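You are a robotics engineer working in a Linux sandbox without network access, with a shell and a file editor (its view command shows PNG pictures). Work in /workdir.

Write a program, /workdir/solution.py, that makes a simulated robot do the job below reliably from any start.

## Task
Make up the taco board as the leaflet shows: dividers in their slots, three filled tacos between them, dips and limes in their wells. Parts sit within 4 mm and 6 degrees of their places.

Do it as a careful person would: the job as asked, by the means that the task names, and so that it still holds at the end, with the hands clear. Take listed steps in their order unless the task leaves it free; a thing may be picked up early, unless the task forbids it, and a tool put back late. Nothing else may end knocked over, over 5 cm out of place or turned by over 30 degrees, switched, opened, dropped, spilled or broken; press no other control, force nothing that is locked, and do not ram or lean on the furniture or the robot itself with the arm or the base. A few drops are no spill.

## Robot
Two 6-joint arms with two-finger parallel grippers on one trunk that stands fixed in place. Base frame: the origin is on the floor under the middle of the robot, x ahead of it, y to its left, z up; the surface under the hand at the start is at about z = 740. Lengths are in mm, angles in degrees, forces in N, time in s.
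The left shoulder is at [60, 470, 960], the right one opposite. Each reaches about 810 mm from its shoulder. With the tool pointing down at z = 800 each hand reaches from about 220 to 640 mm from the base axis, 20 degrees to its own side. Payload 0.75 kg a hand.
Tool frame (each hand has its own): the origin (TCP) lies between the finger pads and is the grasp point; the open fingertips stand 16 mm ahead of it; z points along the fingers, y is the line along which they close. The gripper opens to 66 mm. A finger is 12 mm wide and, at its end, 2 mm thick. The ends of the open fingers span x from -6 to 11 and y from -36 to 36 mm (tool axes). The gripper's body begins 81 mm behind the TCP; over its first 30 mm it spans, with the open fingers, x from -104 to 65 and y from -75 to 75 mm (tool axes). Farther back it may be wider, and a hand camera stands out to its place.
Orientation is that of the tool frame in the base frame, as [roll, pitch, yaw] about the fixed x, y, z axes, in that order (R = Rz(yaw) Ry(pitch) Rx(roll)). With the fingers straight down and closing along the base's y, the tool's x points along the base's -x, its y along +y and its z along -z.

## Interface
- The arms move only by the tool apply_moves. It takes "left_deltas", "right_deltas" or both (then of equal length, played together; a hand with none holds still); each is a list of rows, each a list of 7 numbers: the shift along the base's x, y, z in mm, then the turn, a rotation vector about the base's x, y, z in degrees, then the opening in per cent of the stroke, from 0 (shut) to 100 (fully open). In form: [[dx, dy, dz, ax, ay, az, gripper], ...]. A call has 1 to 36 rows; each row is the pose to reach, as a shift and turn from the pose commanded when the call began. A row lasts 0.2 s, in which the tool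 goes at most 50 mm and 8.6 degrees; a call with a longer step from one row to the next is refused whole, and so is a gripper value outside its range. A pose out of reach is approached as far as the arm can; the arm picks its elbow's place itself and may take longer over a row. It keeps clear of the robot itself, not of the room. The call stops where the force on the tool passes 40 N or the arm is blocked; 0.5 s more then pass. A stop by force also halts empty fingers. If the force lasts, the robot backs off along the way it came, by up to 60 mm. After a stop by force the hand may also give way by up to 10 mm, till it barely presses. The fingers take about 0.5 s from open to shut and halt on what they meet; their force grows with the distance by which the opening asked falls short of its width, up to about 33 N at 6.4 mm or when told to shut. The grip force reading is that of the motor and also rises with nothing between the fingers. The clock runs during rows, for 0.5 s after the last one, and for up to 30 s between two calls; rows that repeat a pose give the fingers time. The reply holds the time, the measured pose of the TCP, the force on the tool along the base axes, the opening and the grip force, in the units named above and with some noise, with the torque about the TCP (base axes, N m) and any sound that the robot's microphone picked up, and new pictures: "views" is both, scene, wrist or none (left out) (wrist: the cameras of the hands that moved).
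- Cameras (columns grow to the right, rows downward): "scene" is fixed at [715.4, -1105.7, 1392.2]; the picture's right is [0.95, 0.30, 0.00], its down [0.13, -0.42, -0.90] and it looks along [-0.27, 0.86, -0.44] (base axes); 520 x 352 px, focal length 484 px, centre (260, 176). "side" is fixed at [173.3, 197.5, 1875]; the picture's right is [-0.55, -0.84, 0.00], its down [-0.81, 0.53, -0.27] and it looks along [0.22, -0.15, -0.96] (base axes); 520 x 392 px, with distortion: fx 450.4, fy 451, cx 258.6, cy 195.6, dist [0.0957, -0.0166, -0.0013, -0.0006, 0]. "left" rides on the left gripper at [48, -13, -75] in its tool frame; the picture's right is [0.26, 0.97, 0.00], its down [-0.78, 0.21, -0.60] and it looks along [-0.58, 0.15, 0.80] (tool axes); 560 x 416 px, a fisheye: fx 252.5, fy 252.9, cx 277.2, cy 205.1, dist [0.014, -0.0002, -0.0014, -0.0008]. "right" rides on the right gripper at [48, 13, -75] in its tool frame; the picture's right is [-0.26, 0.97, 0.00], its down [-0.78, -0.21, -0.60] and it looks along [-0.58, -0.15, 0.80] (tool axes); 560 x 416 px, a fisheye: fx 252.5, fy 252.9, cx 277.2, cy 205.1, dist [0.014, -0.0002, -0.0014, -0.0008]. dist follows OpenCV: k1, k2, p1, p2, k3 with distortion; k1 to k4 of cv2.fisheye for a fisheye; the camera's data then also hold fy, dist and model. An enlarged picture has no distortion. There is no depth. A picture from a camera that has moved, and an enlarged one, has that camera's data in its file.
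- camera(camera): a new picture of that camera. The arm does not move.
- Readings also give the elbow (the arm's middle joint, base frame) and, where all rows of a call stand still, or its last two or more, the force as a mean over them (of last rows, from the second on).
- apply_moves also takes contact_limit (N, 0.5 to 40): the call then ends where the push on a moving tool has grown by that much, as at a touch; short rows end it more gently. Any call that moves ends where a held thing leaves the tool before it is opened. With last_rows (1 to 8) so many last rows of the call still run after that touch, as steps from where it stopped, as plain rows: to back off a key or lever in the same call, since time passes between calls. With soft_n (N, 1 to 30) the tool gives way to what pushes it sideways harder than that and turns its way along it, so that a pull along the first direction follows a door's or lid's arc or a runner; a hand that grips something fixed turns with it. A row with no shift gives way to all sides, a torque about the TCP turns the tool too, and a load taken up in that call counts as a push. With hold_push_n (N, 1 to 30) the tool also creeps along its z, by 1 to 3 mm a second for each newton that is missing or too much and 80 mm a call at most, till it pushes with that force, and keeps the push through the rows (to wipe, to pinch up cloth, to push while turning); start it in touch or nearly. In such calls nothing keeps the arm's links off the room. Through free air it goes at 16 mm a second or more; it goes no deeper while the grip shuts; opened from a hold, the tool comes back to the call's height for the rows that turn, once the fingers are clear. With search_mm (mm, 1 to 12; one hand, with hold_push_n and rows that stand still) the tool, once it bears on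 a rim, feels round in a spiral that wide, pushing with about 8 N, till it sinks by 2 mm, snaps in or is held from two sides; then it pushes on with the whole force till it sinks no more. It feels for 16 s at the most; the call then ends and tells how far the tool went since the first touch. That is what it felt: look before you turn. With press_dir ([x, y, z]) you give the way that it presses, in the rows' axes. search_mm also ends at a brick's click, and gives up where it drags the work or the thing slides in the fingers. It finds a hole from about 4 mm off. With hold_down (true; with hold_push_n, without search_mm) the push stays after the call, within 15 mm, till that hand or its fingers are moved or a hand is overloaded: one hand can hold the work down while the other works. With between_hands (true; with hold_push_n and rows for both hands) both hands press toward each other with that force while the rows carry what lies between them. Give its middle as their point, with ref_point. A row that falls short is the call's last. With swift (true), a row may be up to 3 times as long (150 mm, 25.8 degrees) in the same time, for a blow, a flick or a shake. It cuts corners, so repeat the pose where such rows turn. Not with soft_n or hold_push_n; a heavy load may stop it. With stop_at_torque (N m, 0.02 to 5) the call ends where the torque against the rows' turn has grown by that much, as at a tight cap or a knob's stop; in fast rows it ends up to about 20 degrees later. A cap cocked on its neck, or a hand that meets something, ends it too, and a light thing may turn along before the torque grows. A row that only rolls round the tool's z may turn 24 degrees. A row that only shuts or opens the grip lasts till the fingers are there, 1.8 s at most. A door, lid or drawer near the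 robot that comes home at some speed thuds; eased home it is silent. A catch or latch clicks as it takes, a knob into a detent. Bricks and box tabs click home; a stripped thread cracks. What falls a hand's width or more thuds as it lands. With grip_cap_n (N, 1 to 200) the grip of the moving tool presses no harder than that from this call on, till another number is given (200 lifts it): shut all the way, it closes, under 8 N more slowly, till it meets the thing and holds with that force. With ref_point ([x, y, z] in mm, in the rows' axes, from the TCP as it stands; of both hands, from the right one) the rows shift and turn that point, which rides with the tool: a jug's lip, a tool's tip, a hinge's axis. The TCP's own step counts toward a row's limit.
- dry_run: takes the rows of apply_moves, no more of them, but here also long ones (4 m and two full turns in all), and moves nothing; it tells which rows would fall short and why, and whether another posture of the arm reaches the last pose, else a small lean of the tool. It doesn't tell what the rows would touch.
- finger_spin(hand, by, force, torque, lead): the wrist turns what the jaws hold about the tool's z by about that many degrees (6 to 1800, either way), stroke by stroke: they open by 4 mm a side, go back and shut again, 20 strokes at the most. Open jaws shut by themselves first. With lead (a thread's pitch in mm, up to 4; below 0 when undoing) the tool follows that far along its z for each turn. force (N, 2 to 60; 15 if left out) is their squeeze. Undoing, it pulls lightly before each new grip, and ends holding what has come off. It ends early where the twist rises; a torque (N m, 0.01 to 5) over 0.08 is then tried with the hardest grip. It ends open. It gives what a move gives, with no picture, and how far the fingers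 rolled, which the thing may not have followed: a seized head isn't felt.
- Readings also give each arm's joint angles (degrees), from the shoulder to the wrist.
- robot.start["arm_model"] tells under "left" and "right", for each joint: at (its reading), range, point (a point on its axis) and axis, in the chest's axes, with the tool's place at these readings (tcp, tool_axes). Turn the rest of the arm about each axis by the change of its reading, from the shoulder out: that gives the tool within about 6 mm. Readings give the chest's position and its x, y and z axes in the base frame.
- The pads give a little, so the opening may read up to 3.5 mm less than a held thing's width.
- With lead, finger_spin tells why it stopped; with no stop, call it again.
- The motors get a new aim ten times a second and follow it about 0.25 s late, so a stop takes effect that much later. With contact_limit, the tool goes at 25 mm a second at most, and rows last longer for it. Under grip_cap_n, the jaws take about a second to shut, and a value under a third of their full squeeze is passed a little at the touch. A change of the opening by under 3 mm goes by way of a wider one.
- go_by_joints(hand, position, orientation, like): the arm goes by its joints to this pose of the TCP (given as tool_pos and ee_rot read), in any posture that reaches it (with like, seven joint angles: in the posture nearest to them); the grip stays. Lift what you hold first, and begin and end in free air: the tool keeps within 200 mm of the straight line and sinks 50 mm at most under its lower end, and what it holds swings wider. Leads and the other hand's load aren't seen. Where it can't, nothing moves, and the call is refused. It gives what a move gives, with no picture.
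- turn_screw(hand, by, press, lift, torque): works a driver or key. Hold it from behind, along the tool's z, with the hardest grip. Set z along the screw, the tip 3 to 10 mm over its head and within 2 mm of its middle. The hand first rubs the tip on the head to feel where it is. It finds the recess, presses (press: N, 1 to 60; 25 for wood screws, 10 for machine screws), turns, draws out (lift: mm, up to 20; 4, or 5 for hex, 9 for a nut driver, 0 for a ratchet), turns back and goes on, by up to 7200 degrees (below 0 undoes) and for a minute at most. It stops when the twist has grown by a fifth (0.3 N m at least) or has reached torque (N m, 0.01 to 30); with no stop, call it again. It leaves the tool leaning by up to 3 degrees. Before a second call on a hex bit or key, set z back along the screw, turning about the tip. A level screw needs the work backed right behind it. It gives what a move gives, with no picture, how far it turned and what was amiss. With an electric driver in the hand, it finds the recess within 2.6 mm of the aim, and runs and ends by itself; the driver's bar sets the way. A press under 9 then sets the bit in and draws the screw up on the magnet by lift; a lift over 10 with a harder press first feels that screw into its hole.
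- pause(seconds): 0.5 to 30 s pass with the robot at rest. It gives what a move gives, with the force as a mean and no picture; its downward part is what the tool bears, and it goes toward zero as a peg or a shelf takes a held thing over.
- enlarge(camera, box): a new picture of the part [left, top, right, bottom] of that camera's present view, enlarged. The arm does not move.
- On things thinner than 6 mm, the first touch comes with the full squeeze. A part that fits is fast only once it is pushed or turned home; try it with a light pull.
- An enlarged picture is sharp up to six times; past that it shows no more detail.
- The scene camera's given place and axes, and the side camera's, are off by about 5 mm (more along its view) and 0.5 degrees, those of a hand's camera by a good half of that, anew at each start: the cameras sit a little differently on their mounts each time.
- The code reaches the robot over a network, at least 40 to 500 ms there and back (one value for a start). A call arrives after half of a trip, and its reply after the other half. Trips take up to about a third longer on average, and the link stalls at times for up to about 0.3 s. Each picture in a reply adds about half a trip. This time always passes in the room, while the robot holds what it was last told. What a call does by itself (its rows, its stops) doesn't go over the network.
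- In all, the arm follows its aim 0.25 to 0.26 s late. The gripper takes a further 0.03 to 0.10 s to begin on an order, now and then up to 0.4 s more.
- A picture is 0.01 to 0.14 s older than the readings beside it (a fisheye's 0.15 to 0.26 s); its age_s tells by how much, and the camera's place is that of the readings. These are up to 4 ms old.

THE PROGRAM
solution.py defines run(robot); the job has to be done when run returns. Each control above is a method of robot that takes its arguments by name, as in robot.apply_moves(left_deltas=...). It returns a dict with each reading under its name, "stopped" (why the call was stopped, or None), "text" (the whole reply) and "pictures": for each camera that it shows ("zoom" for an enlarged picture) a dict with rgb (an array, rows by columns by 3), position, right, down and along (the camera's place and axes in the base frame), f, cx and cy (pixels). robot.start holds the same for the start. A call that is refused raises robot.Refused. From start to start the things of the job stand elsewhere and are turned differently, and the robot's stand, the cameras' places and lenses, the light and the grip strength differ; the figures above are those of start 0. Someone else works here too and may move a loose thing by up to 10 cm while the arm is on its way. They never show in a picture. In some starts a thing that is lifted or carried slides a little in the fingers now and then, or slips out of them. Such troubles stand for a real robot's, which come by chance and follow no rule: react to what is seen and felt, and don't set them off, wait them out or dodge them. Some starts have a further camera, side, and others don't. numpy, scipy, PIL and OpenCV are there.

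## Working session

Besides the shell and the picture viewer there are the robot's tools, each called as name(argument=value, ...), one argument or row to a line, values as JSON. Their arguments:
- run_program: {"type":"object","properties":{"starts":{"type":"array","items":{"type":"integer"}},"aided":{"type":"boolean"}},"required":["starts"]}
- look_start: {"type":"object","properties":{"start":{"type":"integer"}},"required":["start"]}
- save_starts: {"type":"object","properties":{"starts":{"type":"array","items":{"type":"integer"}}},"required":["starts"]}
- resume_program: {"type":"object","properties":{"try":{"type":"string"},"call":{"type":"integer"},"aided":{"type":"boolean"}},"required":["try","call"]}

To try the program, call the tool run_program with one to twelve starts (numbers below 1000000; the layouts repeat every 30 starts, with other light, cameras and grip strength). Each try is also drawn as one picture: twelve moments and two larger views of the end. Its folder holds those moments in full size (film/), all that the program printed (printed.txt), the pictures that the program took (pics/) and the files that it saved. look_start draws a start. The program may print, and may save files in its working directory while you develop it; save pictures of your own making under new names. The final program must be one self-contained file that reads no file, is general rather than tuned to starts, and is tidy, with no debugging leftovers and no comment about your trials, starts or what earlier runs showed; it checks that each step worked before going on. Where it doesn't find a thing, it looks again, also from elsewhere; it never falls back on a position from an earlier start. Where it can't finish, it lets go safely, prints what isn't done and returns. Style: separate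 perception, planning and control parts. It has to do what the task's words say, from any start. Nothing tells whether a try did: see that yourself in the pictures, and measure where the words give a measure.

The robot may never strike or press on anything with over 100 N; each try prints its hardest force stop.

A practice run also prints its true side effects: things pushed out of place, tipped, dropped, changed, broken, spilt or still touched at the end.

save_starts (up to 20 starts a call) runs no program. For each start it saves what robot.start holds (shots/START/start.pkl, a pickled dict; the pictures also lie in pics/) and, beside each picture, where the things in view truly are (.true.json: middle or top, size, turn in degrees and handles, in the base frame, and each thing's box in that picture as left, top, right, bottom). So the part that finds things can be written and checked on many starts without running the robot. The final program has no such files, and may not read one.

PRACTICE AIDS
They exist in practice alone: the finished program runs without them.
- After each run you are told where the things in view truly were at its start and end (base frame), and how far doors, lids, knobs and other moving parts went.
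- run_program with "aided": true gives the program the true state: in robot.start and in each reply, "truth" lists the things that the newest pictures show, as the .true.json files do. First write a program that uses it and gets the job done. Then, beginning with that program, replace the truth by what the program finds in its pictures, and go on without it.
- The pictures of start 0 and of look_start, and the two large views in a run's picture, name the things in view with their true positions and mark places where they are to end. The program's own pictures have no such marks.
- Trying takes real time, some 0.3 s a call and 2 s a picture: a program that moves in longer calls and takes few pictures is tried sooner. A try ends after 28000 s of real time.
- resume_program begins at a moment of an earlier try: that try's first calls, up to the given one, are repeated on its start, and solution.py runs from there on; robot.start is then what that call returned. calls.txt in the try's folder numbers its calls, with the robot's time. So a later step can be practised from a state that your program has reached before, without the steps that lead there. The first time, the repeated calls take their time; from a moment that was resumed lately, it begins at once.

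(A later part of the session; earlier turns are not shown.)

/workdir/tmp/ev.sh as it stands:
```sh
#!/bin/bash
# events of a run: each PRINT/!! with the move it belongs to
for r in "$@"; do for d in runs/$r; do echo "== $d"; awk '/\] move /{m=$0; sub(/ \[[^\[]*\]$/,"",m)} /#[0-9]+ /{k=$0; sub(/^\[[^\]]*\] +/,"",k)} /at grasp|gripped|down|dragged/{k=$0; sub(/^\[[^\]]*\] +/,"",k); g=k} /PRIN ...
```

```bash
cd /workdir && W=170 N=16 tmp/ev.sh '019_*'
```

```text
== runs/019_start33
[122 484s] move meat right carry 3.07 39.0 [519. -323.6 744. ] [282. -16. 740.] [-0. 0. -8.]
 [129 507s] !! stopped in row 22 (right hand): the held thing left the tool; the commanded pose is now the measured one <gripped 24.2 [-1.2 1.1 -1.9]>
 [131 514s] the meat slipped out of the fingers. <gripped 24.2 [-1.2 1.1 -1.9]>
[131 514s] move meat right carry 3.19 39.0 [470.9 -194.9 744. ] [282. 0. 740.] [-0. 0. -8.]
 [132 520s] the meat stands otherwise than expected. <#80 locate meat [-0.5 7.2 0.1 0. 0. 4.2] 0.44 0.67 1.0>
[252 980s] move avocado slice right carry 2.06 39.0 [397.4 -423.8 740. ] [337.4 9.8 763.8] [180. 0. -16.]
 [255 990s] the avocado slice is not where it was expected. <#173 locate avocado slice [-1.1 -0.1 0. -0. 0. -0.2] 0.04 0.0 1.0>
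[341 1300s] move cream dip right carry-final 0.26 66.0 [435.3 -325.7 744. ] [366.7 -31.5 754.4] [15. 0. 0.]
 [355 1352s] The taco board is made up. <#274 locate cream dip [-1.4 -1. -0.1 -0. -0. -0. ] 0.76 0.66 0.72>
 [355 1352s] end; wall 2181.05 cpu 81.28 <#274 locate cream dip [-1.4 -1. -0.1 -0. -0. -0. ] 0.76 0.66 0.72>
== runs/019_start34
[119 420s] move meat left carry-final 2.2 39.0 [329.9 80.5 740. ] [541.1 316.6 767.6] [180. 0. -8.]
 [120 425s] the meat stands otherwise than expected. <#69 locate meat [-7.3 2.2 0.1 -0. 0. -1.5] 0.48 0.91 1.0>
[148 510s] move meat left carry 28.51 47.0 [662.7 64.9 740. ] [508.8 101.8 764.6] [-145. 8. -36.]
 [153 531s] the fingers missed the meat. <at grasp [3.1 -0.6 5.7] [0.4 -0.6 -0. ]>
[153 531s] move meat left carry 31.7 47.0 [664.1 64.9 740. ] [508.8 101.8 764.6] [-145. 8. -36.]
 [158 546s] the fingers missed the meat. <at grasp [2.5 -1.2 5.8] [0.3 -0.7 -0.1]>
[158 546s] move meat left carry 34.86 47.0 [664.2 64.7 740. ] [508.8 101.8 764.6] [-145. 8. -36.]
 [163 562s] the fingers missed the meat. <at grasp [3. -1.7 5.6] [0.4 -0.8 -0.2]>
[163 562s] move meat left carry 37.98 47.0 [665. 64.6 740. ] [508.8 101.8 764.6] [-145. 8. -36.]
 [168 577s] the fingers missed the meat. <at grasp [2.1 0. 5.4] [0.3 -0.3 0.3]>
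 [168 577s] no meat is in sight and in reach. <#115 locate meat [0.7 0.8 -0.4 -0. 0. 0.4] 0.42 0.89 0.92>
[181 629s] move meat left carry 28.53 47.0 [664. 65.9 740. ] [508.8 101.8 764.6] [-145. 8. -36.]
 [186 655s] the fingers missed the meat. <at grasp [2.2 0.3 5.6] [0.6 -0.4 0.2]>
[186 655s] move meat left carry 31.75 47.0 [664.6 64.7 740. ] [508.8 101.8 764.6] [-145. 8. -36.]
 [191 670s] the fingers missed the meat. <at grasp [2.5 -1. 5.6] [0.4 -0.6 -0.2]>
[191 670s] move meat left carry 34.93 47.0 [664.7 64.6 740. ] [508.8 101.8 764.6] [-145. 8. -36.]
== runs/019_start37
[220 770s] move tomato slice right drag 0.69 8.0 [278.9 -157.9 744. ] [268.9 -175.2 744. ] [-105. 0. 0.]
 [227 805s] the tomato slice is not where it was expected. <#159 locate tomato slice [-3.5 -3.1 -0. -0. -0. 5.1] 0.03 -0.01 1.0>
[322 1126s] move cream dip right carry-final 0.24 66.0 [544.7 -318.2 744. ] [343.3 -75.2 754.5] [15. 0. -8.]
 [338 1181s] The taco board is made up. <#269 locate cream dip [-1.7 0.2 0.1 -0. 0. -0. ] 0.74 0.74 0.74>
 [338 1181s] end; wall 1916.99 cpu 77.18 <#269 locate cream dip [-1.7 0.2 0.1 -0. 0. -0. ] 0.74 0.74 0.74>
== runs/019_start39
[166 600s] move meat right carry 3.29 39.0 [602.3 -228.2 744. ] [330. 16. 740.] [-0. 0. -8.]
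 [169 611s] the meat is not where it was expected. <#90 locate meat [0.3 36.3 -0. -0. 0. 0. ] 0.28 -0.09 0.52>
[402 1460s] move cream dip right carry-final 0.25 66.0 [540. -359.6 744. ] [450.3 -70.1 754.7] [15. 0. -8.]
 [422 1530s] The taco board is made up. <#307 locate cream dip [-0.3 -0.5 0.1 -0. -0. 0. ] 0.9 0.67 0.72>
 [422 1530s] end; wall 2428.94 cpu 86.42 <#307 locate cream dip [-0.3 -0.5 0.1 -0. -0. 0. ] 0.9 0.67 0.72>
== runs/019_start42
[220 781s] move cheese right carry-final 4.92 38.0 [346. -416.4 740. ] [457.2 62.8 786.2] [-0. 0. -30.]
 [229 811s] the fingers missed the cheese. <gripped 32.2 [0.1 0.3 -0.1]>
[345 1204s] move cream dip right carry-final 0.29 66.0 [318.6 -293.9 744. ] [365.6 -23.1 754.1] [30. 0. 0.]
 [361 1260s] The taco board is made up. <#271 locate cream dip [-0.9 -1.2 -0.1 -0. -0. -0. ] 0.8 0.71 0.7>
 [361 1260s] end; wall 1998.04 cpu 66.23 <#271 locate cream dip [-0.9 -1.2 -0.1 -0. -0. -0. ] 0.8 0.71 0.7>
== runs/019_start49
[144 574s] move meat left carry-final 2.32 39.0 [281.2 144.2 740. ] [471.1 136.1 767.4] [180. 0. 0.]
 [154 614s] no meat is in sight and in reach. <#99 locate meat [-0.3 1.1 -0.2 -0. -0. 0.9] 0.61 0.38 1.0>
 [167 672s] no meat is in sight and in reach. <#99 locate meat [-0.3 1.1 -0.2 -0. -0. 0.9] 0.61 0.38 1.0>
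[181 746s] move meat right drag 7.02 8.0 [717.6 -179.6 740. ] [602.6 19.6 740. ] [-75. 0. -46.]
 [189 785s] the meat is not where it was expected. <#101 locate meat [-0.4 -0.8 0. -0. -0. -1.2] 0.05 0.0 1.0>
 [189 785s] no meat is in sight and in reach. <#101 locate meat [-0.4 -0.8 0. -0. -0. -1.2] 0.05 0.0 1.0>
 [202 850s] Not in place: meat, cheese, cheese, cheese, tomato slice, avocado slice, tomato slice, lime, lime, salsa dip, cream dip. <#101 locate meat [-0.4 -0.8 0. -0. -
 [202 850s] end; wall 1175.22 cpu 66.08 <#101 locate meat [-0.4 -0.8 0. -0. -0. -1.2] 0.05 0.0 1.0>
== runs/019_start57
[232 912s] move tomato slice left carry-final 1.21 39.0 [240.7 75.3 740. ] [456.8 246.9 798.5] [-0. 0. 8.]
 [233 916s] the tomato slice is not where it was expected. <#160 locate tomato slice [24.6 20.8 0.3 -0. -0. -6.8] 0.37 0.12 1.0>
[345 1325s] move salsa dip right carry-final 0.83 66.0 [667.2 -230.1 740. ] [469.2 22.7 754.8] [15. 0. -24.]
 [356 1365s] the board is not where it was. <#240 held salsa dip [0.3 -0. -0.3 0. 0.2 -0. ] 0.56 0.53 0.69>
[360 1384s] move salsa dip right carry-final 0.84 66.0 [668.1 -231.1 740. ] [469.1 22.7 754. ] [15. 0. -24.]
 [371 1422s] the board is not where it was. <#245 held salsa dip [0.4 -0.1 -0.3 0. 0.1 0. ] 0.54 0.54 0.69>
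[399 1524s] move cream dip left carry-final 0.25 66.0 [352.1 36.2 753.7] [351.7 31. 754.1] [-135. -0. -8.]
 [400 1529s] the cream dip stands otherwise than expected. <#262 locate cream dip [-6.3 -3.9 0.9 -0. -0. -0. ] 0.64 0.72 0.71>
 [404 1548s] The taco board is made up. <#292 locate cream dip [1.2 0.6 0.2 -0. 0. -0. ] 0.58 0.75 0.7>
 [404 1548s] end; wall 2553.98 cpu 114.52 <#292 locate cream dip [1.2 0.6 0.2 -0. 0. -0. ] 0.58 0.75 0.7>
== runs/019_start90
[27 136s] move divider left carry-final 0.28 32.0 [358.8 399.8 744. ] [484.7 234.8 754. ] [-0. 0. 0.]
 [63 221s] the divider does not go down into its place. <PRINT Looking again: the divider does not go down into its place.>
[239 808s] move tomato slice right carry 1.86 39.0 [491.8 -325.8 744. ] [314. 0. 740.] [180. 0. -8.]
 [240 815s] the tomato slice stands otherwise than expected. <#167 locate tomato slice [-6.1 -4.4 0.3 -0. 0. 0.1] 0.47 0.89 1.0>
[261 885s] move avocado slice left carry-final 3.51 34.0 [262.6 -70.4 740. ] [486.6 133.4 798.1] [180. 0. -16.]
 [262 891s] the avocado slice stands otherwise than expected. <#185 locate avocado slice [-3.4 -2.8 0.4 0. 0. -0.5] 0.54 0.82 1.0>
[290 988s] move tomato slice left carry-final 2.14 39.0 [611.1 186.9 740. ] [488.9 65.4 798.2] [-0. 0. -16.]
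 [297 1011s] the fingers missed the tomato slice. <gripped 30.3 [-1. -0.4 -1.8]>
[324 1114s] move lime right carry-final 0.74 60.0 [306.2 -314.7 744. ] [383.7 63.2 754.4] [-30. 0. -16.]
 [325 1121s] the lime stands otherwise than expected. <#227 locate lime [7.5 3.3 -0.7 0. 0. -0. ] 0.52 0.93 1.0>
[337 1154s] move salsa dip right carry-final 0.6 66.0 [575.5 -309.5 744. ] [519.1 -19.9 754.8] [-0. 0. -16.]
 [338 1159s] the salsa dip stands otherwise than expected. <#238 locate salsa dip [7.3 2.6 0.3 -0. -0. 0. ] 0.5 0.6 1.0>
[348 1186s] move cream dip right carry-final 2.19 66.0 [725.9 -216.4 740. ] [400.2 -23.8 754.9] [15. 0. -36.]
 [365 1248s] The taco board is made up. <#285 locate cream dip [-0.2 -0.7 0.3 -0. -0. -0. ] 0.61 0.63 0.72>
 [365 1248s] end; wall 2032.21 cpu 69.72 <#285 locate cream dip [-0.2 -0.7 0.3 -0. -0. -0. ] 0.61 0.63 0.72>
```

```bash
cd /workdir && cat src/f_control.py src/f_hand.py src/g_job.py
```

```text
# =============================================================================
# Control
# =============================================================================

class Setback(Exception):
    """A step did not work, and the job goes on from a new look."""


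class Shifted(Setback):
    """Seen from near, things stand otherwise than the move was planned for."""


class BoardAstray(Setback):
    """The board isn't where it was."""


class Drive:
    """Moves one arm along paths of true hand poses, making up for sag and joint friction.

    A joint stands still until its order lies beyond a certain play, so each order leads
    its joint by that play.  A Kalman filter learns from the readings what is left over:
    the offset of the robot's commanded pose, more sag, more play, and the load's weight.
    """

    ROW_SHIFT, ROW_TURN, MOST_ROWS = 48.0, 8.3, 36
    OFFSET, SAG, PLAY, LOAD = slice(0, 6), slice(6, 12), slice(12, 18), slice(18, 19)
    SOFTNESS = np.degrees([1, 1, 1, 4, 4, 4]) / 140e3
    NOISE = np.array([0.35] * 3 + [0.16] * 3)

    def __init__(self, robot, model):
        self.robot, self.model, self.side = robot, model, model.side
        self.grip = STROKE
        self.sense, self.learnt = np.zeros(6), np.zeros(19)
        self.doubt = np.diag([1.5, 1.5, 2.0, 0.4, 0.4, 0.3] + [0.02, 0.1, 0.1, 0.05, 0.05, 0.02]
                             + [0.03, 0.08, 0.05, 0.04, 0.04, 0.04] + [0.0]) ** 2
        self._read(robot.start)
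        self.order = self._order_for(self.joints) + [0, 0.31, 0.07, 0, 0, 0]

    @property
    def pose(self):
        return self.model.hand(self.joints)

    def follow(self, *legs, openings=None, look=False, free=True):
        """Go along the legs, each with its opening; free says that the hand is to end without touching."""
        rows, joints, travel = [], self.joints, np.zeros(6)
        for leg, opening in zip(legs, openings or [self.grip] * len(legs)):
            aims = self.model.joints_for(leg)
            for index, aim in enumerate(aims):
                ahead = aims[index:] - joints
                ahead = ahead[(abs(ahead) > 0.025).argmax(0), range(6)]
                sense = np.where(abs(ahead) > 0.025, np.sign(ahead), self.sense if index else 0)
                changed, self.sense = sense != self.sense, sense
                if index == 0 and changed.any():
                    rows.append(np.append(self._order_for(joints), opening))
                travel = np.where(changed, 0, travel) + abs(aim - joints)
                joints = aim
                rows.append(np.append(self._order_for(joints), opening))
        self._send(rows + rows[-1:] * (2 if look else 1), look)
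        if free and not self.stopped and abs(self.joints - joints).max() < 8.0:
            self._learn((travel > 0.15) & (self.sense != 0))

    def settle(self, pose, play):
        """Correct the hand's pose till it is no farther than that to the side of the given one."""
        for _ in range(3):
            gap = origin(self.pose) - origin(pose)
            if self.stopped or max(norm(gap[:2]), abs(gap[Z]) / 2.5, norm(step_between(pose, self.pose)[3:])) < play:
                return
            self.follow(straight(self.pose, pose))
            note("   settle", gap, origin(self.pose) - origin(pose))  #DEV

    def set_fingers(self, opening, force=None):
        self._send([np.append(self.order, opening)] * 3, **({} if force is None else {"grip_cap_n": force}))

    def expect_load(self, weight):
        """Make up for this weight from now on; one below zero presses down."""
        self._forget(self.LOAD, 0.5 * max(weight, 0))
        self.learnt[self.LOAD] = weight

    def _tool(self, joints):
        return self.model.forward(joints) @ inv(TOOL_TO_HAND)

    def _jacobian(self, joints):
        """The tool's shift in the base's axes and turn in its own, for a degree of each joint."""
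        here, moved = self._tool(joints), self._tool(joints + 0.01 * np.eye(6))
        return np.hstack([origin(moved) - origin(here), step_between(here, moved)[:, 3:]]).T / 0.01

    def _effects(self, jacobian):
        """What each state of the filter adds to the orders."""
        return np.column_stack([-inv(jacobian), np.eye(6), np.diag(self.sense), np.degrees(jacobian[Z]) * self.SOFTNESS])

    def _order_for(self, joints):
        play = [0.14, 0.76 + 0.57 * np.sin(np.radians(joints[1])), 0.35, 0.08, 0.15, 0.13]
        return joints - self.model.sag(joints) + self.sense * play + self._effects(self._jacobian(joints)) @ self.learnt

    def _learn(self, moved):
        effects = self._effects(self._jacobian(self.joints))[moved]
        noise = effects[:, self.OFFSET] * self.NOISE
        self.doubt[self.SAG, self.SAG] += np.diag([0.004, 0.02, 0.015, 0.01, 0.01, 0.005]) ** 2
        spread = effects @ self.doubt @ effects.T + noise @ noise.T + 0.03 ** 2 * np.eye(len(effects))
        surprise = (self.order - self._order_for(self.joints))[moved]
        gain = self.doubt @ effects.T @ inv(spread) / max(1.0, surprise @ inv(spread) @ surprise / 20)
        self.learnt += gain @ surprise
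        self.doubt -= gain @ effects @ self.doubt
        offset = self.learnt[self.OFFSET]
        tool = shift(*offset[:3]) @ nudged(self._tool(self.order), offset * [0, 0, 0, 1, 1, 1])
        self.order, self.learnt[self.OFFSET] = self.model.inverse(tool @ TOOL_TO_HAND), 0

    def _forget(self, states, spread):
        self.doubt[states], self.doubt[:, states] = 0, 0
        self.doubt[states, states] = np.diag(np.atleast_1d(spread)) ** 2

    def _doubt_order(self):
        self._forget(self.OFFSET, [10.0, 10.0, 14.0, 2.0, 2.0, 1.0])

    def _read(self, reply):
        self.joints = self.model.inverse(self.model.read_pose(reply))
        self.opening = reply[self.side + "_opening"]
        self.picture = (reply.get("pictures") or {}).get(self.side)
        self.stopped = bool(reply.get("stopped")) or "out of reach" in reply.get("text", "")
        self.lost_hold = "left the tool" in reply.get("text", "")
        if self.stopped:
            self.order = self._order_for(self.joints)
            self._doubt_order()

    def _send(self, aims, look=False, **options):
        rows, last = [], self.order
        for *order, opening in aims:
            step = step_between(self._tool(last), self._tool(np.array(order)))
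            pieces = int(max(norm(step[:3]) / self.ROW_SHIFT, norm(step[3:]) / self.ROW_TURN)) + 1
            rows += [np.append(row, opening) for row in np.linspace(last, order, pieces + (pieces > 2) + 1)[1:]]
            last = np.array(order)
        for first in range(0, len(rows), self.MOST_ROWS):
            batch = np.array(rows[first:first + self.MOST_ROWS])
            start, poses = self._tool(self.order), self._tool(batch[:, :6])
            turns = Rotation.from_matrix(poses[:, :3, :3] @ start[:3, :3].T).as_rotvec(degrees=True)
            deltas = np.column_stack([origin(poses) - origin(start), turns, np.minimum(batch[:, 6] / STROKE, 1) * 100])
            views = "wrist" if look and first + self.MOST_ROWS >= len(rows) else "none"
            try:
                reply = self.robot.apply_moves(**{self.side + "_deltas": deltas.tolist()}, views=views, **options)
            except self.robot.Refused as refusal:
                raise Setback(f"a move was refused ({refusal})") from refusal
            self.order, self.grip = batch[-1, :6], batch[-1, 6]
            self._read(reply)
            if self.stopped:
                return


class Hand:
    """The skills of one arm, guided by its camera."""

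    HOPS = [(0, 0), (0, 0), (0, 1), (0, -1), (1.3, 0), (-1.3, 0), (2.5, 0.5), (-2.5, -0.5)]

    def __init__(self, robot, arm, scene):
        self.arm, self.drive, self.scene = arm, Drive(robot, arm), scene
        self.view = None
        self.load = self.hold = None

    def go(self, *legs, openings=None, look=False, free=True):
        drive = self.drive
        drive.follow(*legs, openings=openings, look=look, free=free)
        if drive.picture:
            self.view = View(self.arm, drive.joints, drive.opening, drive.picture)
        if self.load:
            kind, self.load.pose = self.load.kind, drive.pose @ inv(self.hold)
            if drive.lost_hold or drive.opening < 0.4 * GRIPS[kind].width:
                self.let_go(drive.opening + RELEASE_GAP)
                raise Setback(f"the {kind.name} slipped out of the fingers")
        if free and (drive.stopped or norm(origin(drive.pose) - origin(legs[-1][-1])) > 25):
            drive.follow(straight(drive.pose, raised(self.arm, drive.pose, 25.0)))
            raise Setback(f"the {self.arm.side} arm was held up on its way")

    def travel(self, pose, look=True):
        self.go(route(self.arm, self.drive.pose, pose, hand_points(STROKE), self.scene.things(), 45.0),
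                openings=[STROKE], look=look)
        return self.view

    def check(self, part):
        """See that a loose part stands where it is thought to; if it doesn't, it counts as lost."""
        if not self.scene.locate(part, self.view):
            self.scene.loose.remove(part)
            raise Setback(f"the {part.kind.name} is not where it was expected")

    def approach(self, move):
        """Bring the fingers just above the part, looking twice on the way; returns the pose to go down to."""
        part, drive, planned = move.part, self.drive, move.part.pose

        def room():
            return hand_room(self.arm, (part.pose @ move.grasp)[None], hand_points(move.opening), self.scene.things(part))[0]

        def sighted():
            self.check(part)
            if abs(step_between(planned, part.pose)).max() > 6 or room() < needed:
                raise Shifted(f"the {part.kind.name} stands otherwise than expected")
            return part.pose @ move.grasp

        needed = min(room() - 2, 1.0)
        self.scene.track_trays(part, self.travel(hover(planned @ move.grasp)))
        rise = shift(z=part.kind.shape.size[Z] - origin(move.grasp)[Z] + 9 + 30 * abs(move.grasp[Z, Y]))
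        aim = sighted()
        drive.set_fingers(move.opening, 10.0)
        self.go(straight(drive.pose, rise @ aim), look=move.manner != "drag")
        if move.manner != "drag":
            aim = sighted()
        drive.settle(rise @ aim, 1.5)
        return aim

    def pick(self, move):
        part, drive, grip = move.part, self.drive, GRIPS[move.part.kind]
        aim = self.approach(move)
        self.go(straight(drive.pose, aim), free=False)
        note("  at grasp", origin(drive.pose) - origin(aim), step_between(aim, drive.pose)[3:])  #DEV
        if origin(drive.pose)[Z] < origin(aim)[Z] + 4.5:
            drive.set_fingers(0.0, grip.force)
            short = origin(inv(aim) @ drive.pose)
            note("  gripped", drive.opening, short)  #DEV
            if grip.width - 7 < drive.opening < (grip.width + 4 if np.allclose(move.grasp, move.hold) else move.opening):
                self.scene.loose.remove(part)
                self.load, self.hold = part, move.hold @ shift(short[X], 0, short[Z])
                drive.expect_load(0.4)
                return
        self.let_go(move.opening)
        self.check(part)
        raise Setback(f"the fingers missed the {part.kind.name}")

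    def drag(self, move, place):
        """Press on the part and slide it; as the soft arm trails, each pull aims farther by the last one's lag."""
        part, drive, scene = move.part, self.drive, self.scene
        aim = self.approach(move)
        if move.final:
            scene.track_place(place, self.view)
        way = (origin(scene.goal(place) if move.final else move.goal) - origin(part.pose)) * [1, 1, 0]
        self.go(straight(drive.pose, aim), free=False)
        end, lag = shift(*way) @ drive.pose, 0.0
        note("  touch", origin(drive.pose) - origin(aim), "way", way)  #DEV
        drive.expect_load(-2.0 if move.final else -3.5)
        self.go(straight(drive.pose, shift(z=-0.5) @ drive.pose), free=False)
        for _ in range(6):
            short = (origin(end) - origin(drive.pose)) * [1, 1, 0]
            note("  dragged", -short, origin(drive.pose)[Z] - origin(aim)[Z])  #DEV
            if drive.stopped or short @ unit(way) < (0.6 if move.final else 6.0):
                break
            target = shift(*short + lag) @ drive.pose
            self.go(straight(drive.pose, target, 6.0), free=False)
            lag = unit(way) * max((origin(target) - origin(drive.pose)) @ unit(way), 0)
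        part.pose = shift(*way) @ part.pose
        self.let_go(move.opening)

    def shove(self, move, place):
        """Lift a shell just off the board, with all that is in it, and set it down at the goal."""
        part, drive, scene = move.part, self.drive, self.scene
        board, contents = scene.board.pose, [(thing, inv(part.pose) @ thing.pose) for thing in scene.contents(place)]
        self.pick(move)
        scene.track_board(self.view, [part])
        goal = scene.board.pose @ inv(board) @ move.goal
        aim = shift(z=2.0) @ goal @ self.hold
        self.go(straight(drive.pose, aim, 6.0), free=False)
        drive.settle(aim, 0.7)
        self.release(goal, 8.0)
        self.check(part)
        for thing, within in contents:
            thing.pose = part.pose @ within

    def carry(self, goal):
        """Bring the load to a little above the goal, and see how it lies in the fingers."""
        drive, things = self.drive, self.scene.things()
        points = np.vstack([hand_points(drive.opening), apply(inv(self.hold), self.load.kind.shape.points[::3])])
        overs = shift(z=np.arange(12, 90, 3)) @ goal @ self.hold
        over = overs[np.argmax(np.minimum(clearance(overs, points, things), 13))]
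        lifted = shift(z=26) @ drive.pose
        self.go(straight(drive.pose, lifted), route(self.arm, lifted, over, points, things, 38.0), look=True)
        note("  carried", origin(drive.pose) - origin(over), drive.opening)  #DEV

    def check_hold(self):
        seen = self.scene.locate_held(self.load, self.view)
        self.hold = inv(self.load.pose) @ self.view.hand
        return seen

    def take_aim(self, place, spin):
        """From the latest view, the hand's pose at which to let go of the load at its place."""
        scene, kind = self.scene, self.load.kind
        if not self.check_hold():
            raise Setback(f"the {kind.name} has slid in the fingers")
        if not scene.track_place(place, self.view, [self.load]):
            raise BoardAstray("the board is not where it was")
        aim = scene.goal(place) @ spin @ self.hold
        rise = release_rise(kind, aim[None], scene.things())[0]
        if np.isinf(rise) or self.arm.slack(shift(z=rise) @ aim) < -1.5:
            raise Setback(f"the {kind.name} can't be placed as it is held")
        return shift(z=rise if place.sunk else max(rise, 2.0)) @ aim

    def lower(self, place, spin):
        """Bring the load down to its place; if it stands on its hole's rim, lift it and try again."""
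        drive, gap = self.drive, shift(z=WELL_DEPTH + 4.5 if place.sunk else 0.0)
        aim = self.take_aim(place, spin)
        for hop in self.HOPS:
            near = shift(z=2.0 * (place.kind is SHELL)) @ gap @ aim
            high = shift(z=max(origin(drive.pose)[Z] - origin(near)[Z] - 5, 0)) @ near
            self.go(straight(drive.pose, high), straight(high, near), look=True)
            aim = shift(*self.scene.board.pose[:2, :2] @ hop) @ self.take_aim(place, spin)
            drive.settle(gap @ aim, 0.8)
            note("  above", origin(drive.pose) - origin(gap @ aim), step_between(aim, drive.pose)[3:], "drop", origin(aim @ inv(self.hold))[Z] - origin(self.scene.goal(place))[Z])  #DEV
            if place.sunk:
                self.go(straight(drive.pose, shift(z=-2.0) @ aim), free=False)
                note("  down", origin(drive.pose) - origin(aim), step_between(aim, drive.pose)[3:])  #DEV
            if origin(drive.pose)[Z] < origin(aim)[Z] + (3.0 if place.sunk else 5.0):
                return
        raise Setback(f"the {self.load.kind.name} does not go down into its place")

    def put_in(self, place, spin):
        self.carry(self.scene.goal(place) @ spin)
        self.lower(place, spin)
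        self.release(self.scene.goal(place) @ spin, RELEASE_GAP if place.kind in FILLINGS else 8.0)

    def set_down(self, goal):
        """Stand the load on a free spot."""
        self.carry(goal)
        self.check_hold()
        self.go(straight(self.drive.pose, shift(*origin(goal) - origin(self.load.pose)) @ self.drive.pose), free=False)
        self.release(level(self.load.pose, origin(goal)[Z]), 10.0)

    def release(self, pose, gap):
        part, self.load.pose = self.load, pose
        self.scene.loose.append(part)
        self.let_go(max(self.drive.opening, GRIPS[part.kind].width) + gap)

    def let_go(self, opening):
        """Open the fingers that far, draw them out upward, and look."""
        drive, self.load = self.drive, None
        before = drive.pose  #DEV
        if opening != drive.grip:
            drive.set_fingers(opening)
        note("  opened", drive.opening, origin(drive.pose) - origin(before))  #DEV
        drive.expect_load(0.0)
        up, end = shift(z=26) @ drive.pose, hover(drive.pose)
        self.go(straight(drive.pose, up), straight(up, end, 20.0), end[None], openings=[opening, opening, STROKE], look=True)

    def unload(self, goal):
        """Stand down whatever the fingers still hold, come what may."""
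        for _ in range(3):
            if self.load:
                with suppress(Setback):
                    self.set_down(goal)
        if self.load:
            self.release(grounded(self.load.pose, self.scene.things()), 10.0)

    def perform(self, move, place):
        """Carry out a move and see where the part has ended; the fingers are empty afterward in any case."""
        part, scene, source = move.part, self.scene, move.part.pose
        try:
            if move.manner == "drag":
                self.drag(move, place)
            elif move.manner == "shove":
                self.shove(move, place)
            else:
                spin = inv(scene.goal(place)) @ move.goal
                self.pick(move)
                self.put_in(place, spin) if move.final else self.set_down(move.goal)
        finally:
            self.unload(source)
        if move.final:
            scene.track_place(place, self.view)
            if place.sunk:
                scene.check_seat(part, self.view)
        self.check(part)


# =============================================================================
# The job
# =============================================================================

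class Job:
    """Finds the things, fills the places in the leaflet's order, and mends what goes wrong."""

    MOVES_PER_PLACE, SURVEYS_PER_PLACE, REWORKS_PER_PLACE = 16, 3, 3
    CLOSE_VIEWS = [(0, 60, 1220, 30), (22, 130, 1120, 110), (0, 230, 1090, 20), (-12, 130, 1120, -70), (0, 0, 1120, -110)]
    SURVEY = {"left": [(290, 60, 30), (620, 130, 25), (520, 330, 15), (540, 560, -10), (330, 600, -20), (310, 330, 20)],
              "right": [(290, -80, 30), (500, -150, 25), (720, -230, 15), (520, -400, 5), (320, -400, 10)]}

    def __init__(self, robot):
        self.steps = leaflet_steps()
        self.scene = Scene([place for step in self.steps for place in step])
        self.arms = [ArmModel(side, robot.start) for side in ("right", "left")]
        self.planner = Planner(self.arms, self.scene)
        self.hands = {arm: Hand(robot, arm, self.scene) for arm in self.arms}
        self.abroad = list(self.arms)
        self.reworks = Counter()
        self.survey_angles = itertools.cycle((0, -14, 12))

    def park(self, but=None):
        for arm in list(self.abroad):
            if arm is not but:
                self.hands[arm].travel(shift(330, 470 * arm.sign, 960), look=False)
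                self.abroad.remove(arm)

    def use(self, arm):
        """This arm's hand, with the other arm out of its way."""
        self.park(but=arm)
        self.abroad = [arm]
        return self.hands[arm]

    def survey(self):
        aside = next(self.survey_angles)
        return [self.use(arm).travel(vantage(arm, np.array([x, y, TABLE]), aside, spin=spin))
                for arm in self.arms for x, y, spin in self.SURVEY[arm.side]]

    def nearest_arm(self, point):
        return min(self.arms, key=lambda arm: norm(point - arm.shoulder) - 100 * (arm in self.abroad))

    def look_over(self, point):
        arm = self.nearest_arm(point)
        return [self.use(arm).travel(vantage(arm, point, *how)) for how in ((0, 20, 1180, 25), (8, 90, 1200, 90))]

    def get_bearings(self):
        """Calibrate the arms on the board and find the things; False if the board can't be made out."""
        for _ in range(3):
            views = self.survey()
            for guess in likely_poses(BOARD, views, 1):
                close = [self.use(arm).travel(vantage(arm, origin(guess) + [0, 0, BOARD_TOP], *how))
                         for arm in self.arms[::-1] for how in self.CLOSE_VIEWS]
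                board = calibrate(self.arms, close)
                if board is not None:
                    note("calibrated", origin(board), heading(board))  #DEV
                    for view in views + close:
                        view.refresh()
                    self.scene.set_board(board)
                    self.scene.take_stock(views + close)
                    if self.scene.unaccounted():
                        self.scene.recover(self.survey(), 0.55)
                    return True
        return False

    def seek(self, hand, point):
        """Look for a lost part: in the hand's latest view, over where it was last, then all over the table."""
        self.scene.recover([hand.view], 0.9)
        if self.scene.unaccounted():
            self.scene.recover(self.look_over(np.append(point[:2], TABLE)), 0.7)
        if self.scene.unaccounted():
            self.scene.take_stock(self.survey())

    def advance(self, move, place):
        """Make one move toward filling a place; after a setback, find out how things stand."""
        hand, part, start = self.use(move.arm), move.part, move.part.pose
        note_move(move)  #DEV
        try:
            hand.perform(move, place)
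        except Setback as setback:
            print(f"Looking again: {setback}.")
            if isinstance(setback, BoardAstray):
                self.scene.find_board(self.look_over(self.scene.board.middle))
            elif not isinstance(setback, Shifted):
                part.failures.append(start @ move.grasp)
            if part not in self.scene.loose:
                self.seek(hand, origin(part.pose))

    def fill(self, place):
        """Work on a place till a part sits in it; each near miss widens the play a little, toward what the task allows."""
        scene, surveys = self.scene, 0
        play = 3.3 if place.sunk else 3.0 if scene.contents(place) else 2.2
        for _ in range(self.MOVES_PER_PLACE):
            save_state(self)  #DEV
            move = self.planner.next_move(place)
            try:
                if move:
                    self.advance(move, place)
                elif surveys < self.SURVEYS_PER_PLACE:
                    print(f"Looking again: no {place.kind.name} is in sight and in reach.")
                    surveys, play = surveys + 1, LAST_PLAY
                    scene.take_stock(self.survey())
                else:
                    break
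            except Setback as setback:
                print(f"Starting over: {setback}.")
            for part in scene.loose:
                if part.kind is place.kind and norm(scene.error(part, place)[:2]) < 15: note("  RESULT", part.kind.name, scene.error(part, place))  #DEV
                if scene.sits(part, place, play):
                    scene.accept(part, place)
                    return True
                if scene.sits(part, place, 20):
                    play = min(play + 0.4, LAST_PLAY)
        return False

    def rework(self, place):
        if self.reworks[place] < self.REWORKS_PER_PLACE:
            print(f"Looking again: a {place.kind.name} is no longer in its place.")
            self.reworks[place] += 1
            self.scene.reopen(place)

    def make_up(self):
        """Fill the open places step by step; False if a step can't be completed."""
        scene, failed = self.scene, []
        while step := next((step for step in self.steps if any(place not in scene.placed for place in step)), None):
            place = next((place for place in step if place not in scene.placed and place not in failed), None)
            if place is None:
                return False
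            if not self.fill(place):
                failed.append(place)
            shell = scene.shell_at(place)
            if shell and not scene.sits(scene.placed[shell], shell, 3.1):
                self.rework(shell)
        return True

    def review(self):
        """Look over the board, and closely at any part that seems amiss; False if one is."""
        scene = self.scene
        views = self.look_over(scene.board.middle)
        for place, part in list(scene.placed.items()):
            if part.kind in (MEAT, CHEESE):
                continue
            if not any(scene.confirm(place, view) for view in best_views(views, part.kind, part.pose, scene.things(part), 2)):
                arm = self.nearest_arm(part.middle)
                if not scene.confirm(place, self.use(arm).travel(vantage(arm, part.middle, 0, 20, 1110))):
                    self.rework(place)
            note("  REVIEW", part.kind.name, scene.error(part, place))  #DEV
        return len(scene.placed) == len(scene.places)

    def run(self):
        try:
            if self.get_bearings():
                while self.make_up() and not self.review():
                    pass
        except Setback as setback:
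            print(f"Giving up: {setback}.")
        with suppress(Setback):
            self.park()
        undone = [place.kind.name for place in self.scene.places if place not in self.scene.placed]
        print("Not in place: " + ", ".join(undone) + "." if undone else "The taco board is made up.")


def run(robot):
    Job(robot).run()
```

```bash
cd /workdir && ls runs/019_start39 | head -20; ls tmp; cat tmp/fin.py; cat src/z_dev.py; cat tmp/ev.sh
```

```text
calls.txt
film
film.png
log.txt
pics
printed.txt
solution.py
views.pkl
a.png
b.png
bfit.py
boot.pkl
boot.py
cal.pkl
cal2.pkl
cam.py
col.py
collect.py
cols.pkl
des.py
det.pkl
dev.py
div1.py
div2.py
dr.py
dr2.py
dry1.py
dry2.py
dry3.py
dry4.py
e1.py
e2.py
e3.py
e4.py
e5.py
e6.py
e7.py
ed.py
ev.sh
exp.py
fin.py
fine.py
fing.py
fing2.py
fr.py
fr2.py
fr3.py
fr4.py
fr5.py
furn.pkl
kin.py
layouts.pkl
lib0.py
lime1.py
lime2.py
lime3.py
lime4.py
lime5.py
lime6.py
lime7.py
limes.pkl
mock.py
mont.py
o0.png
o1.png
o1.txt
o2.png
o2.txt
ov.py
p1.py
p10.py
p11.py
p12.py
p2.py
p3.py
p4.py
p5.py
p6.py
p7.py
p8.py
p9.py
paths.py
plot.py
q0.py
q1.py
q2.py
q3.py
q4.py
res.py
rf.py
sh1.py
sh2.py
show.py
sk.py
src_013
t1.py
t10.py
t2.py
t3.py
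t4.py
t5.py
t6.py
t7.py
t8.py
t9.py
tr.py
tray1.py
x_dry.py
x_dry2.py
from dev import *
def errs(tr):
    T=true_things(tr); B=[t for t in T if t.kind is BOARD]
    if not B: return {}
    sc=Scene([p for s in leaflet_steps() for p in s]); sc.set_board(B[0].pose); o={}
    for i,p in enumerate(sc.places):
        for t in T:
            if t.kind is p.kind and norm(sc.error(t,p)[:2])<25 and abs(sc.error(t,p)[2])<9: o[i]=sc.error(t,p)
    return o
if __name__=='__main__':
    for r in sys.argv[2:]:
        st,V,S=load_run(r); last={}
        for n in sorted(V):
            for i,e in errs(V[n]['truth'] or []).items():
                if i in map(int,sys.argv[1].split(',')) and (i not in last or norm((e-last[i])[:2])>2.1): print(r[-2:],n,i,e.round(1)); last[i]=e


import pickle, time
np.set_printoptions(precision=1, suppress=True, linewidth=200)
_LIMIT = 2300
_OUT = open("log.txt", "w"); _PK = open("views.pkl", "wb"); _S = dict(n=0, t=0, truth=None, k=0)
def note(*a):
    print(f"[{_S['n']} {_S['t']:.0f}s]", *[round(float(x), 2) if isinstance(x, (float, np.floating)) else x for x in a], file=_OUT, flush=True)
_print = print
def print(*a, **k):
    if not k: note("PRINT", *a)
    else: _print(*a, **k)
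def note_move(m):
    note("move", m.part.kind.name, m.arm.side, m.manner + ("-final" if m.final else ""), m.cost, m.opening, origin(m.part.pose), origin(m.goal), Rotation.from_matrix(m.grasp[:3, :3]).as_euler("ZXY", True), origin(m.grasp))
def sketch(tag, view, kind, expected, match, others):
    _S["k"] += 1
    note(f"   #{_S['k']}", tag, kind.name, step_between(expected, match.pose), match.support, match.colour, match.share)
    pickle.dump(dict(k=_S["k"], n=view.n, tag=tag, side=view.arm.side, mount=view.arm.nominal_mount, errors=view.arm.errors, balance=view.arm.balance, kind=kind.name,
                     expected=expected, pose=match.pose, support=match.support, others=[(t.kind.name, t.pose) for t in others]), _PK); _PK.flush()
_read0, _view0, _run0 = Drive._read, View.__init__, run
def _read(self, reply):
    _read0(self, reply); _S["t"] = reply["time"]; _S["truth"] = reply.get("truth")
    if reply["time"] > 0: _S["n"] += 1
    if reply["time"] > _LIMIT: raise RuntimeError("dev time limit")
    heard = [l for l in reply.get("text", "").splitlines() if not l.startswith(("time", "left_", "right_", "left joints", "right joints", "chest", "stops so far"))]
    if reply.get("stopped") or any(w in l for l in heard for w in ("sound", "heard", "short", "felt", "touch", "reach", "slip", "left the")): note("  !!", " / ".join(heard)[:500])
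def _view(self, arm, joints, opening, picture):
    _view0(self, arm, joints, opening, picture); self.n = _S["n"]
    pickle.dump(dict(tag="view", n=self.n, side=arm.side, joints=joints, opening=opening, picture=dict(picture), truth=_S["truth"]), _PK)
Drive._read, View.__init__ = _read, _view
def run(robot):
    pickle.dump({k: v for k, v in robot.start.items()}, _PK); t0 = time.time()
    try: _run0(robot)
    finally: note("end; wall", time.time() - t0, "cpu", time.process_time()); _PK.flush()

_KINDS = {k.name: k for k in list(globals().values()) if isinstance(k, Kind)}
def save_state(job):
    sc = job.scene; T = lambda ts: [(t.kind.name, t.pose, t.failures) for t in ts]
    pickle.dump(dict(tag="state", n=_S["n"], k0=_S["k"], arms={a.side: (a.errors, a.balance, a.nominal_mount, {k: getattr(job.hands[a].drive, k) for k in ("order", "sense", "learnt", "doubt", "grip")}) for a in job.arms},
        board=sc.board.pose, home=sc.board_home, bare=sc.bare, furniture=T(sc.furniture), loose=T(sc.loose), placed={sc.places.index(p): t.pose for p, t in sc.placed.items()}, abroad=[a.side for a in job.abroad]), _PK)
_STATE = None
_bearings0 = Job.get_bearings
def _bearings(job):
    if _STATE is None: return _bearings0(job)
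    import base64; s = pickle.loads(base64.b64decode(_STATE)); sc = job.scene; T = lambda ts: [Thing(_KINDS[n], p, f) for n, p, f in ts]
    for a in job.arms:
        a.errors, a.balance, a.nominal_mount, d = s["arms"][a.side]; job.hands[a].drive.__dict__.update(d)
    sc.set_board(s["home"]); sc.board.pose, sc.bare, sc.furniture, sc.loose = s["board"], s["bare"], T(s["furniture"]), T(s["loose"])
    sc.placed = {sc.places[i]: Thing(sc.places[i].kind, p) for i, p in s["placed"].items()}; job.abroad = [a for a in job.arms if a.side in s["abroad"]]; _S["n"], _S["k"] = s["n"], s["k0"]
    return True
Job.get_bearings = _bearings
_arm0 = ArmModel.__init__
def _arm(self, side, start):
    if _STATE is not None: start = dict(start, pictures={side: dict(position=[0, 0, 0], right=[1, 0, 0], down=[0, 1, 0], along=[0, 0, 1])})
    _arm0(self, side, start)
ArmModel.__init__ = _arm
#!/bin/bash
# events of a run: each PRINT/!! with the move it belongs to
for r in "$@"; do for d in runs/$r; do echo "== $d"; awk '/\] move /{m=$0; sub(/ \[[^\[]*\]$/,"",m)} /#[0-9]+ /{k=$0; sub(/^\[[^\]]*\] +/,"",k)} /at grasp|gripped|down|dragged/{k=$0; sub(/^\[[^\]]*\] +/,"",k); g=k} /PRINT|!!|end;/{if(m!=""){print m; m=""}; print "     " $0 " <" ($0 ~ /missed/ ? g : k) ">"}' $d/log.txt | sed -e 's/  */ /g; s/\[ /[/g; s/Looking again: //; s/PRINT //' | cut -c1-${W:-170} | head -${N:-40}; done; done
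```

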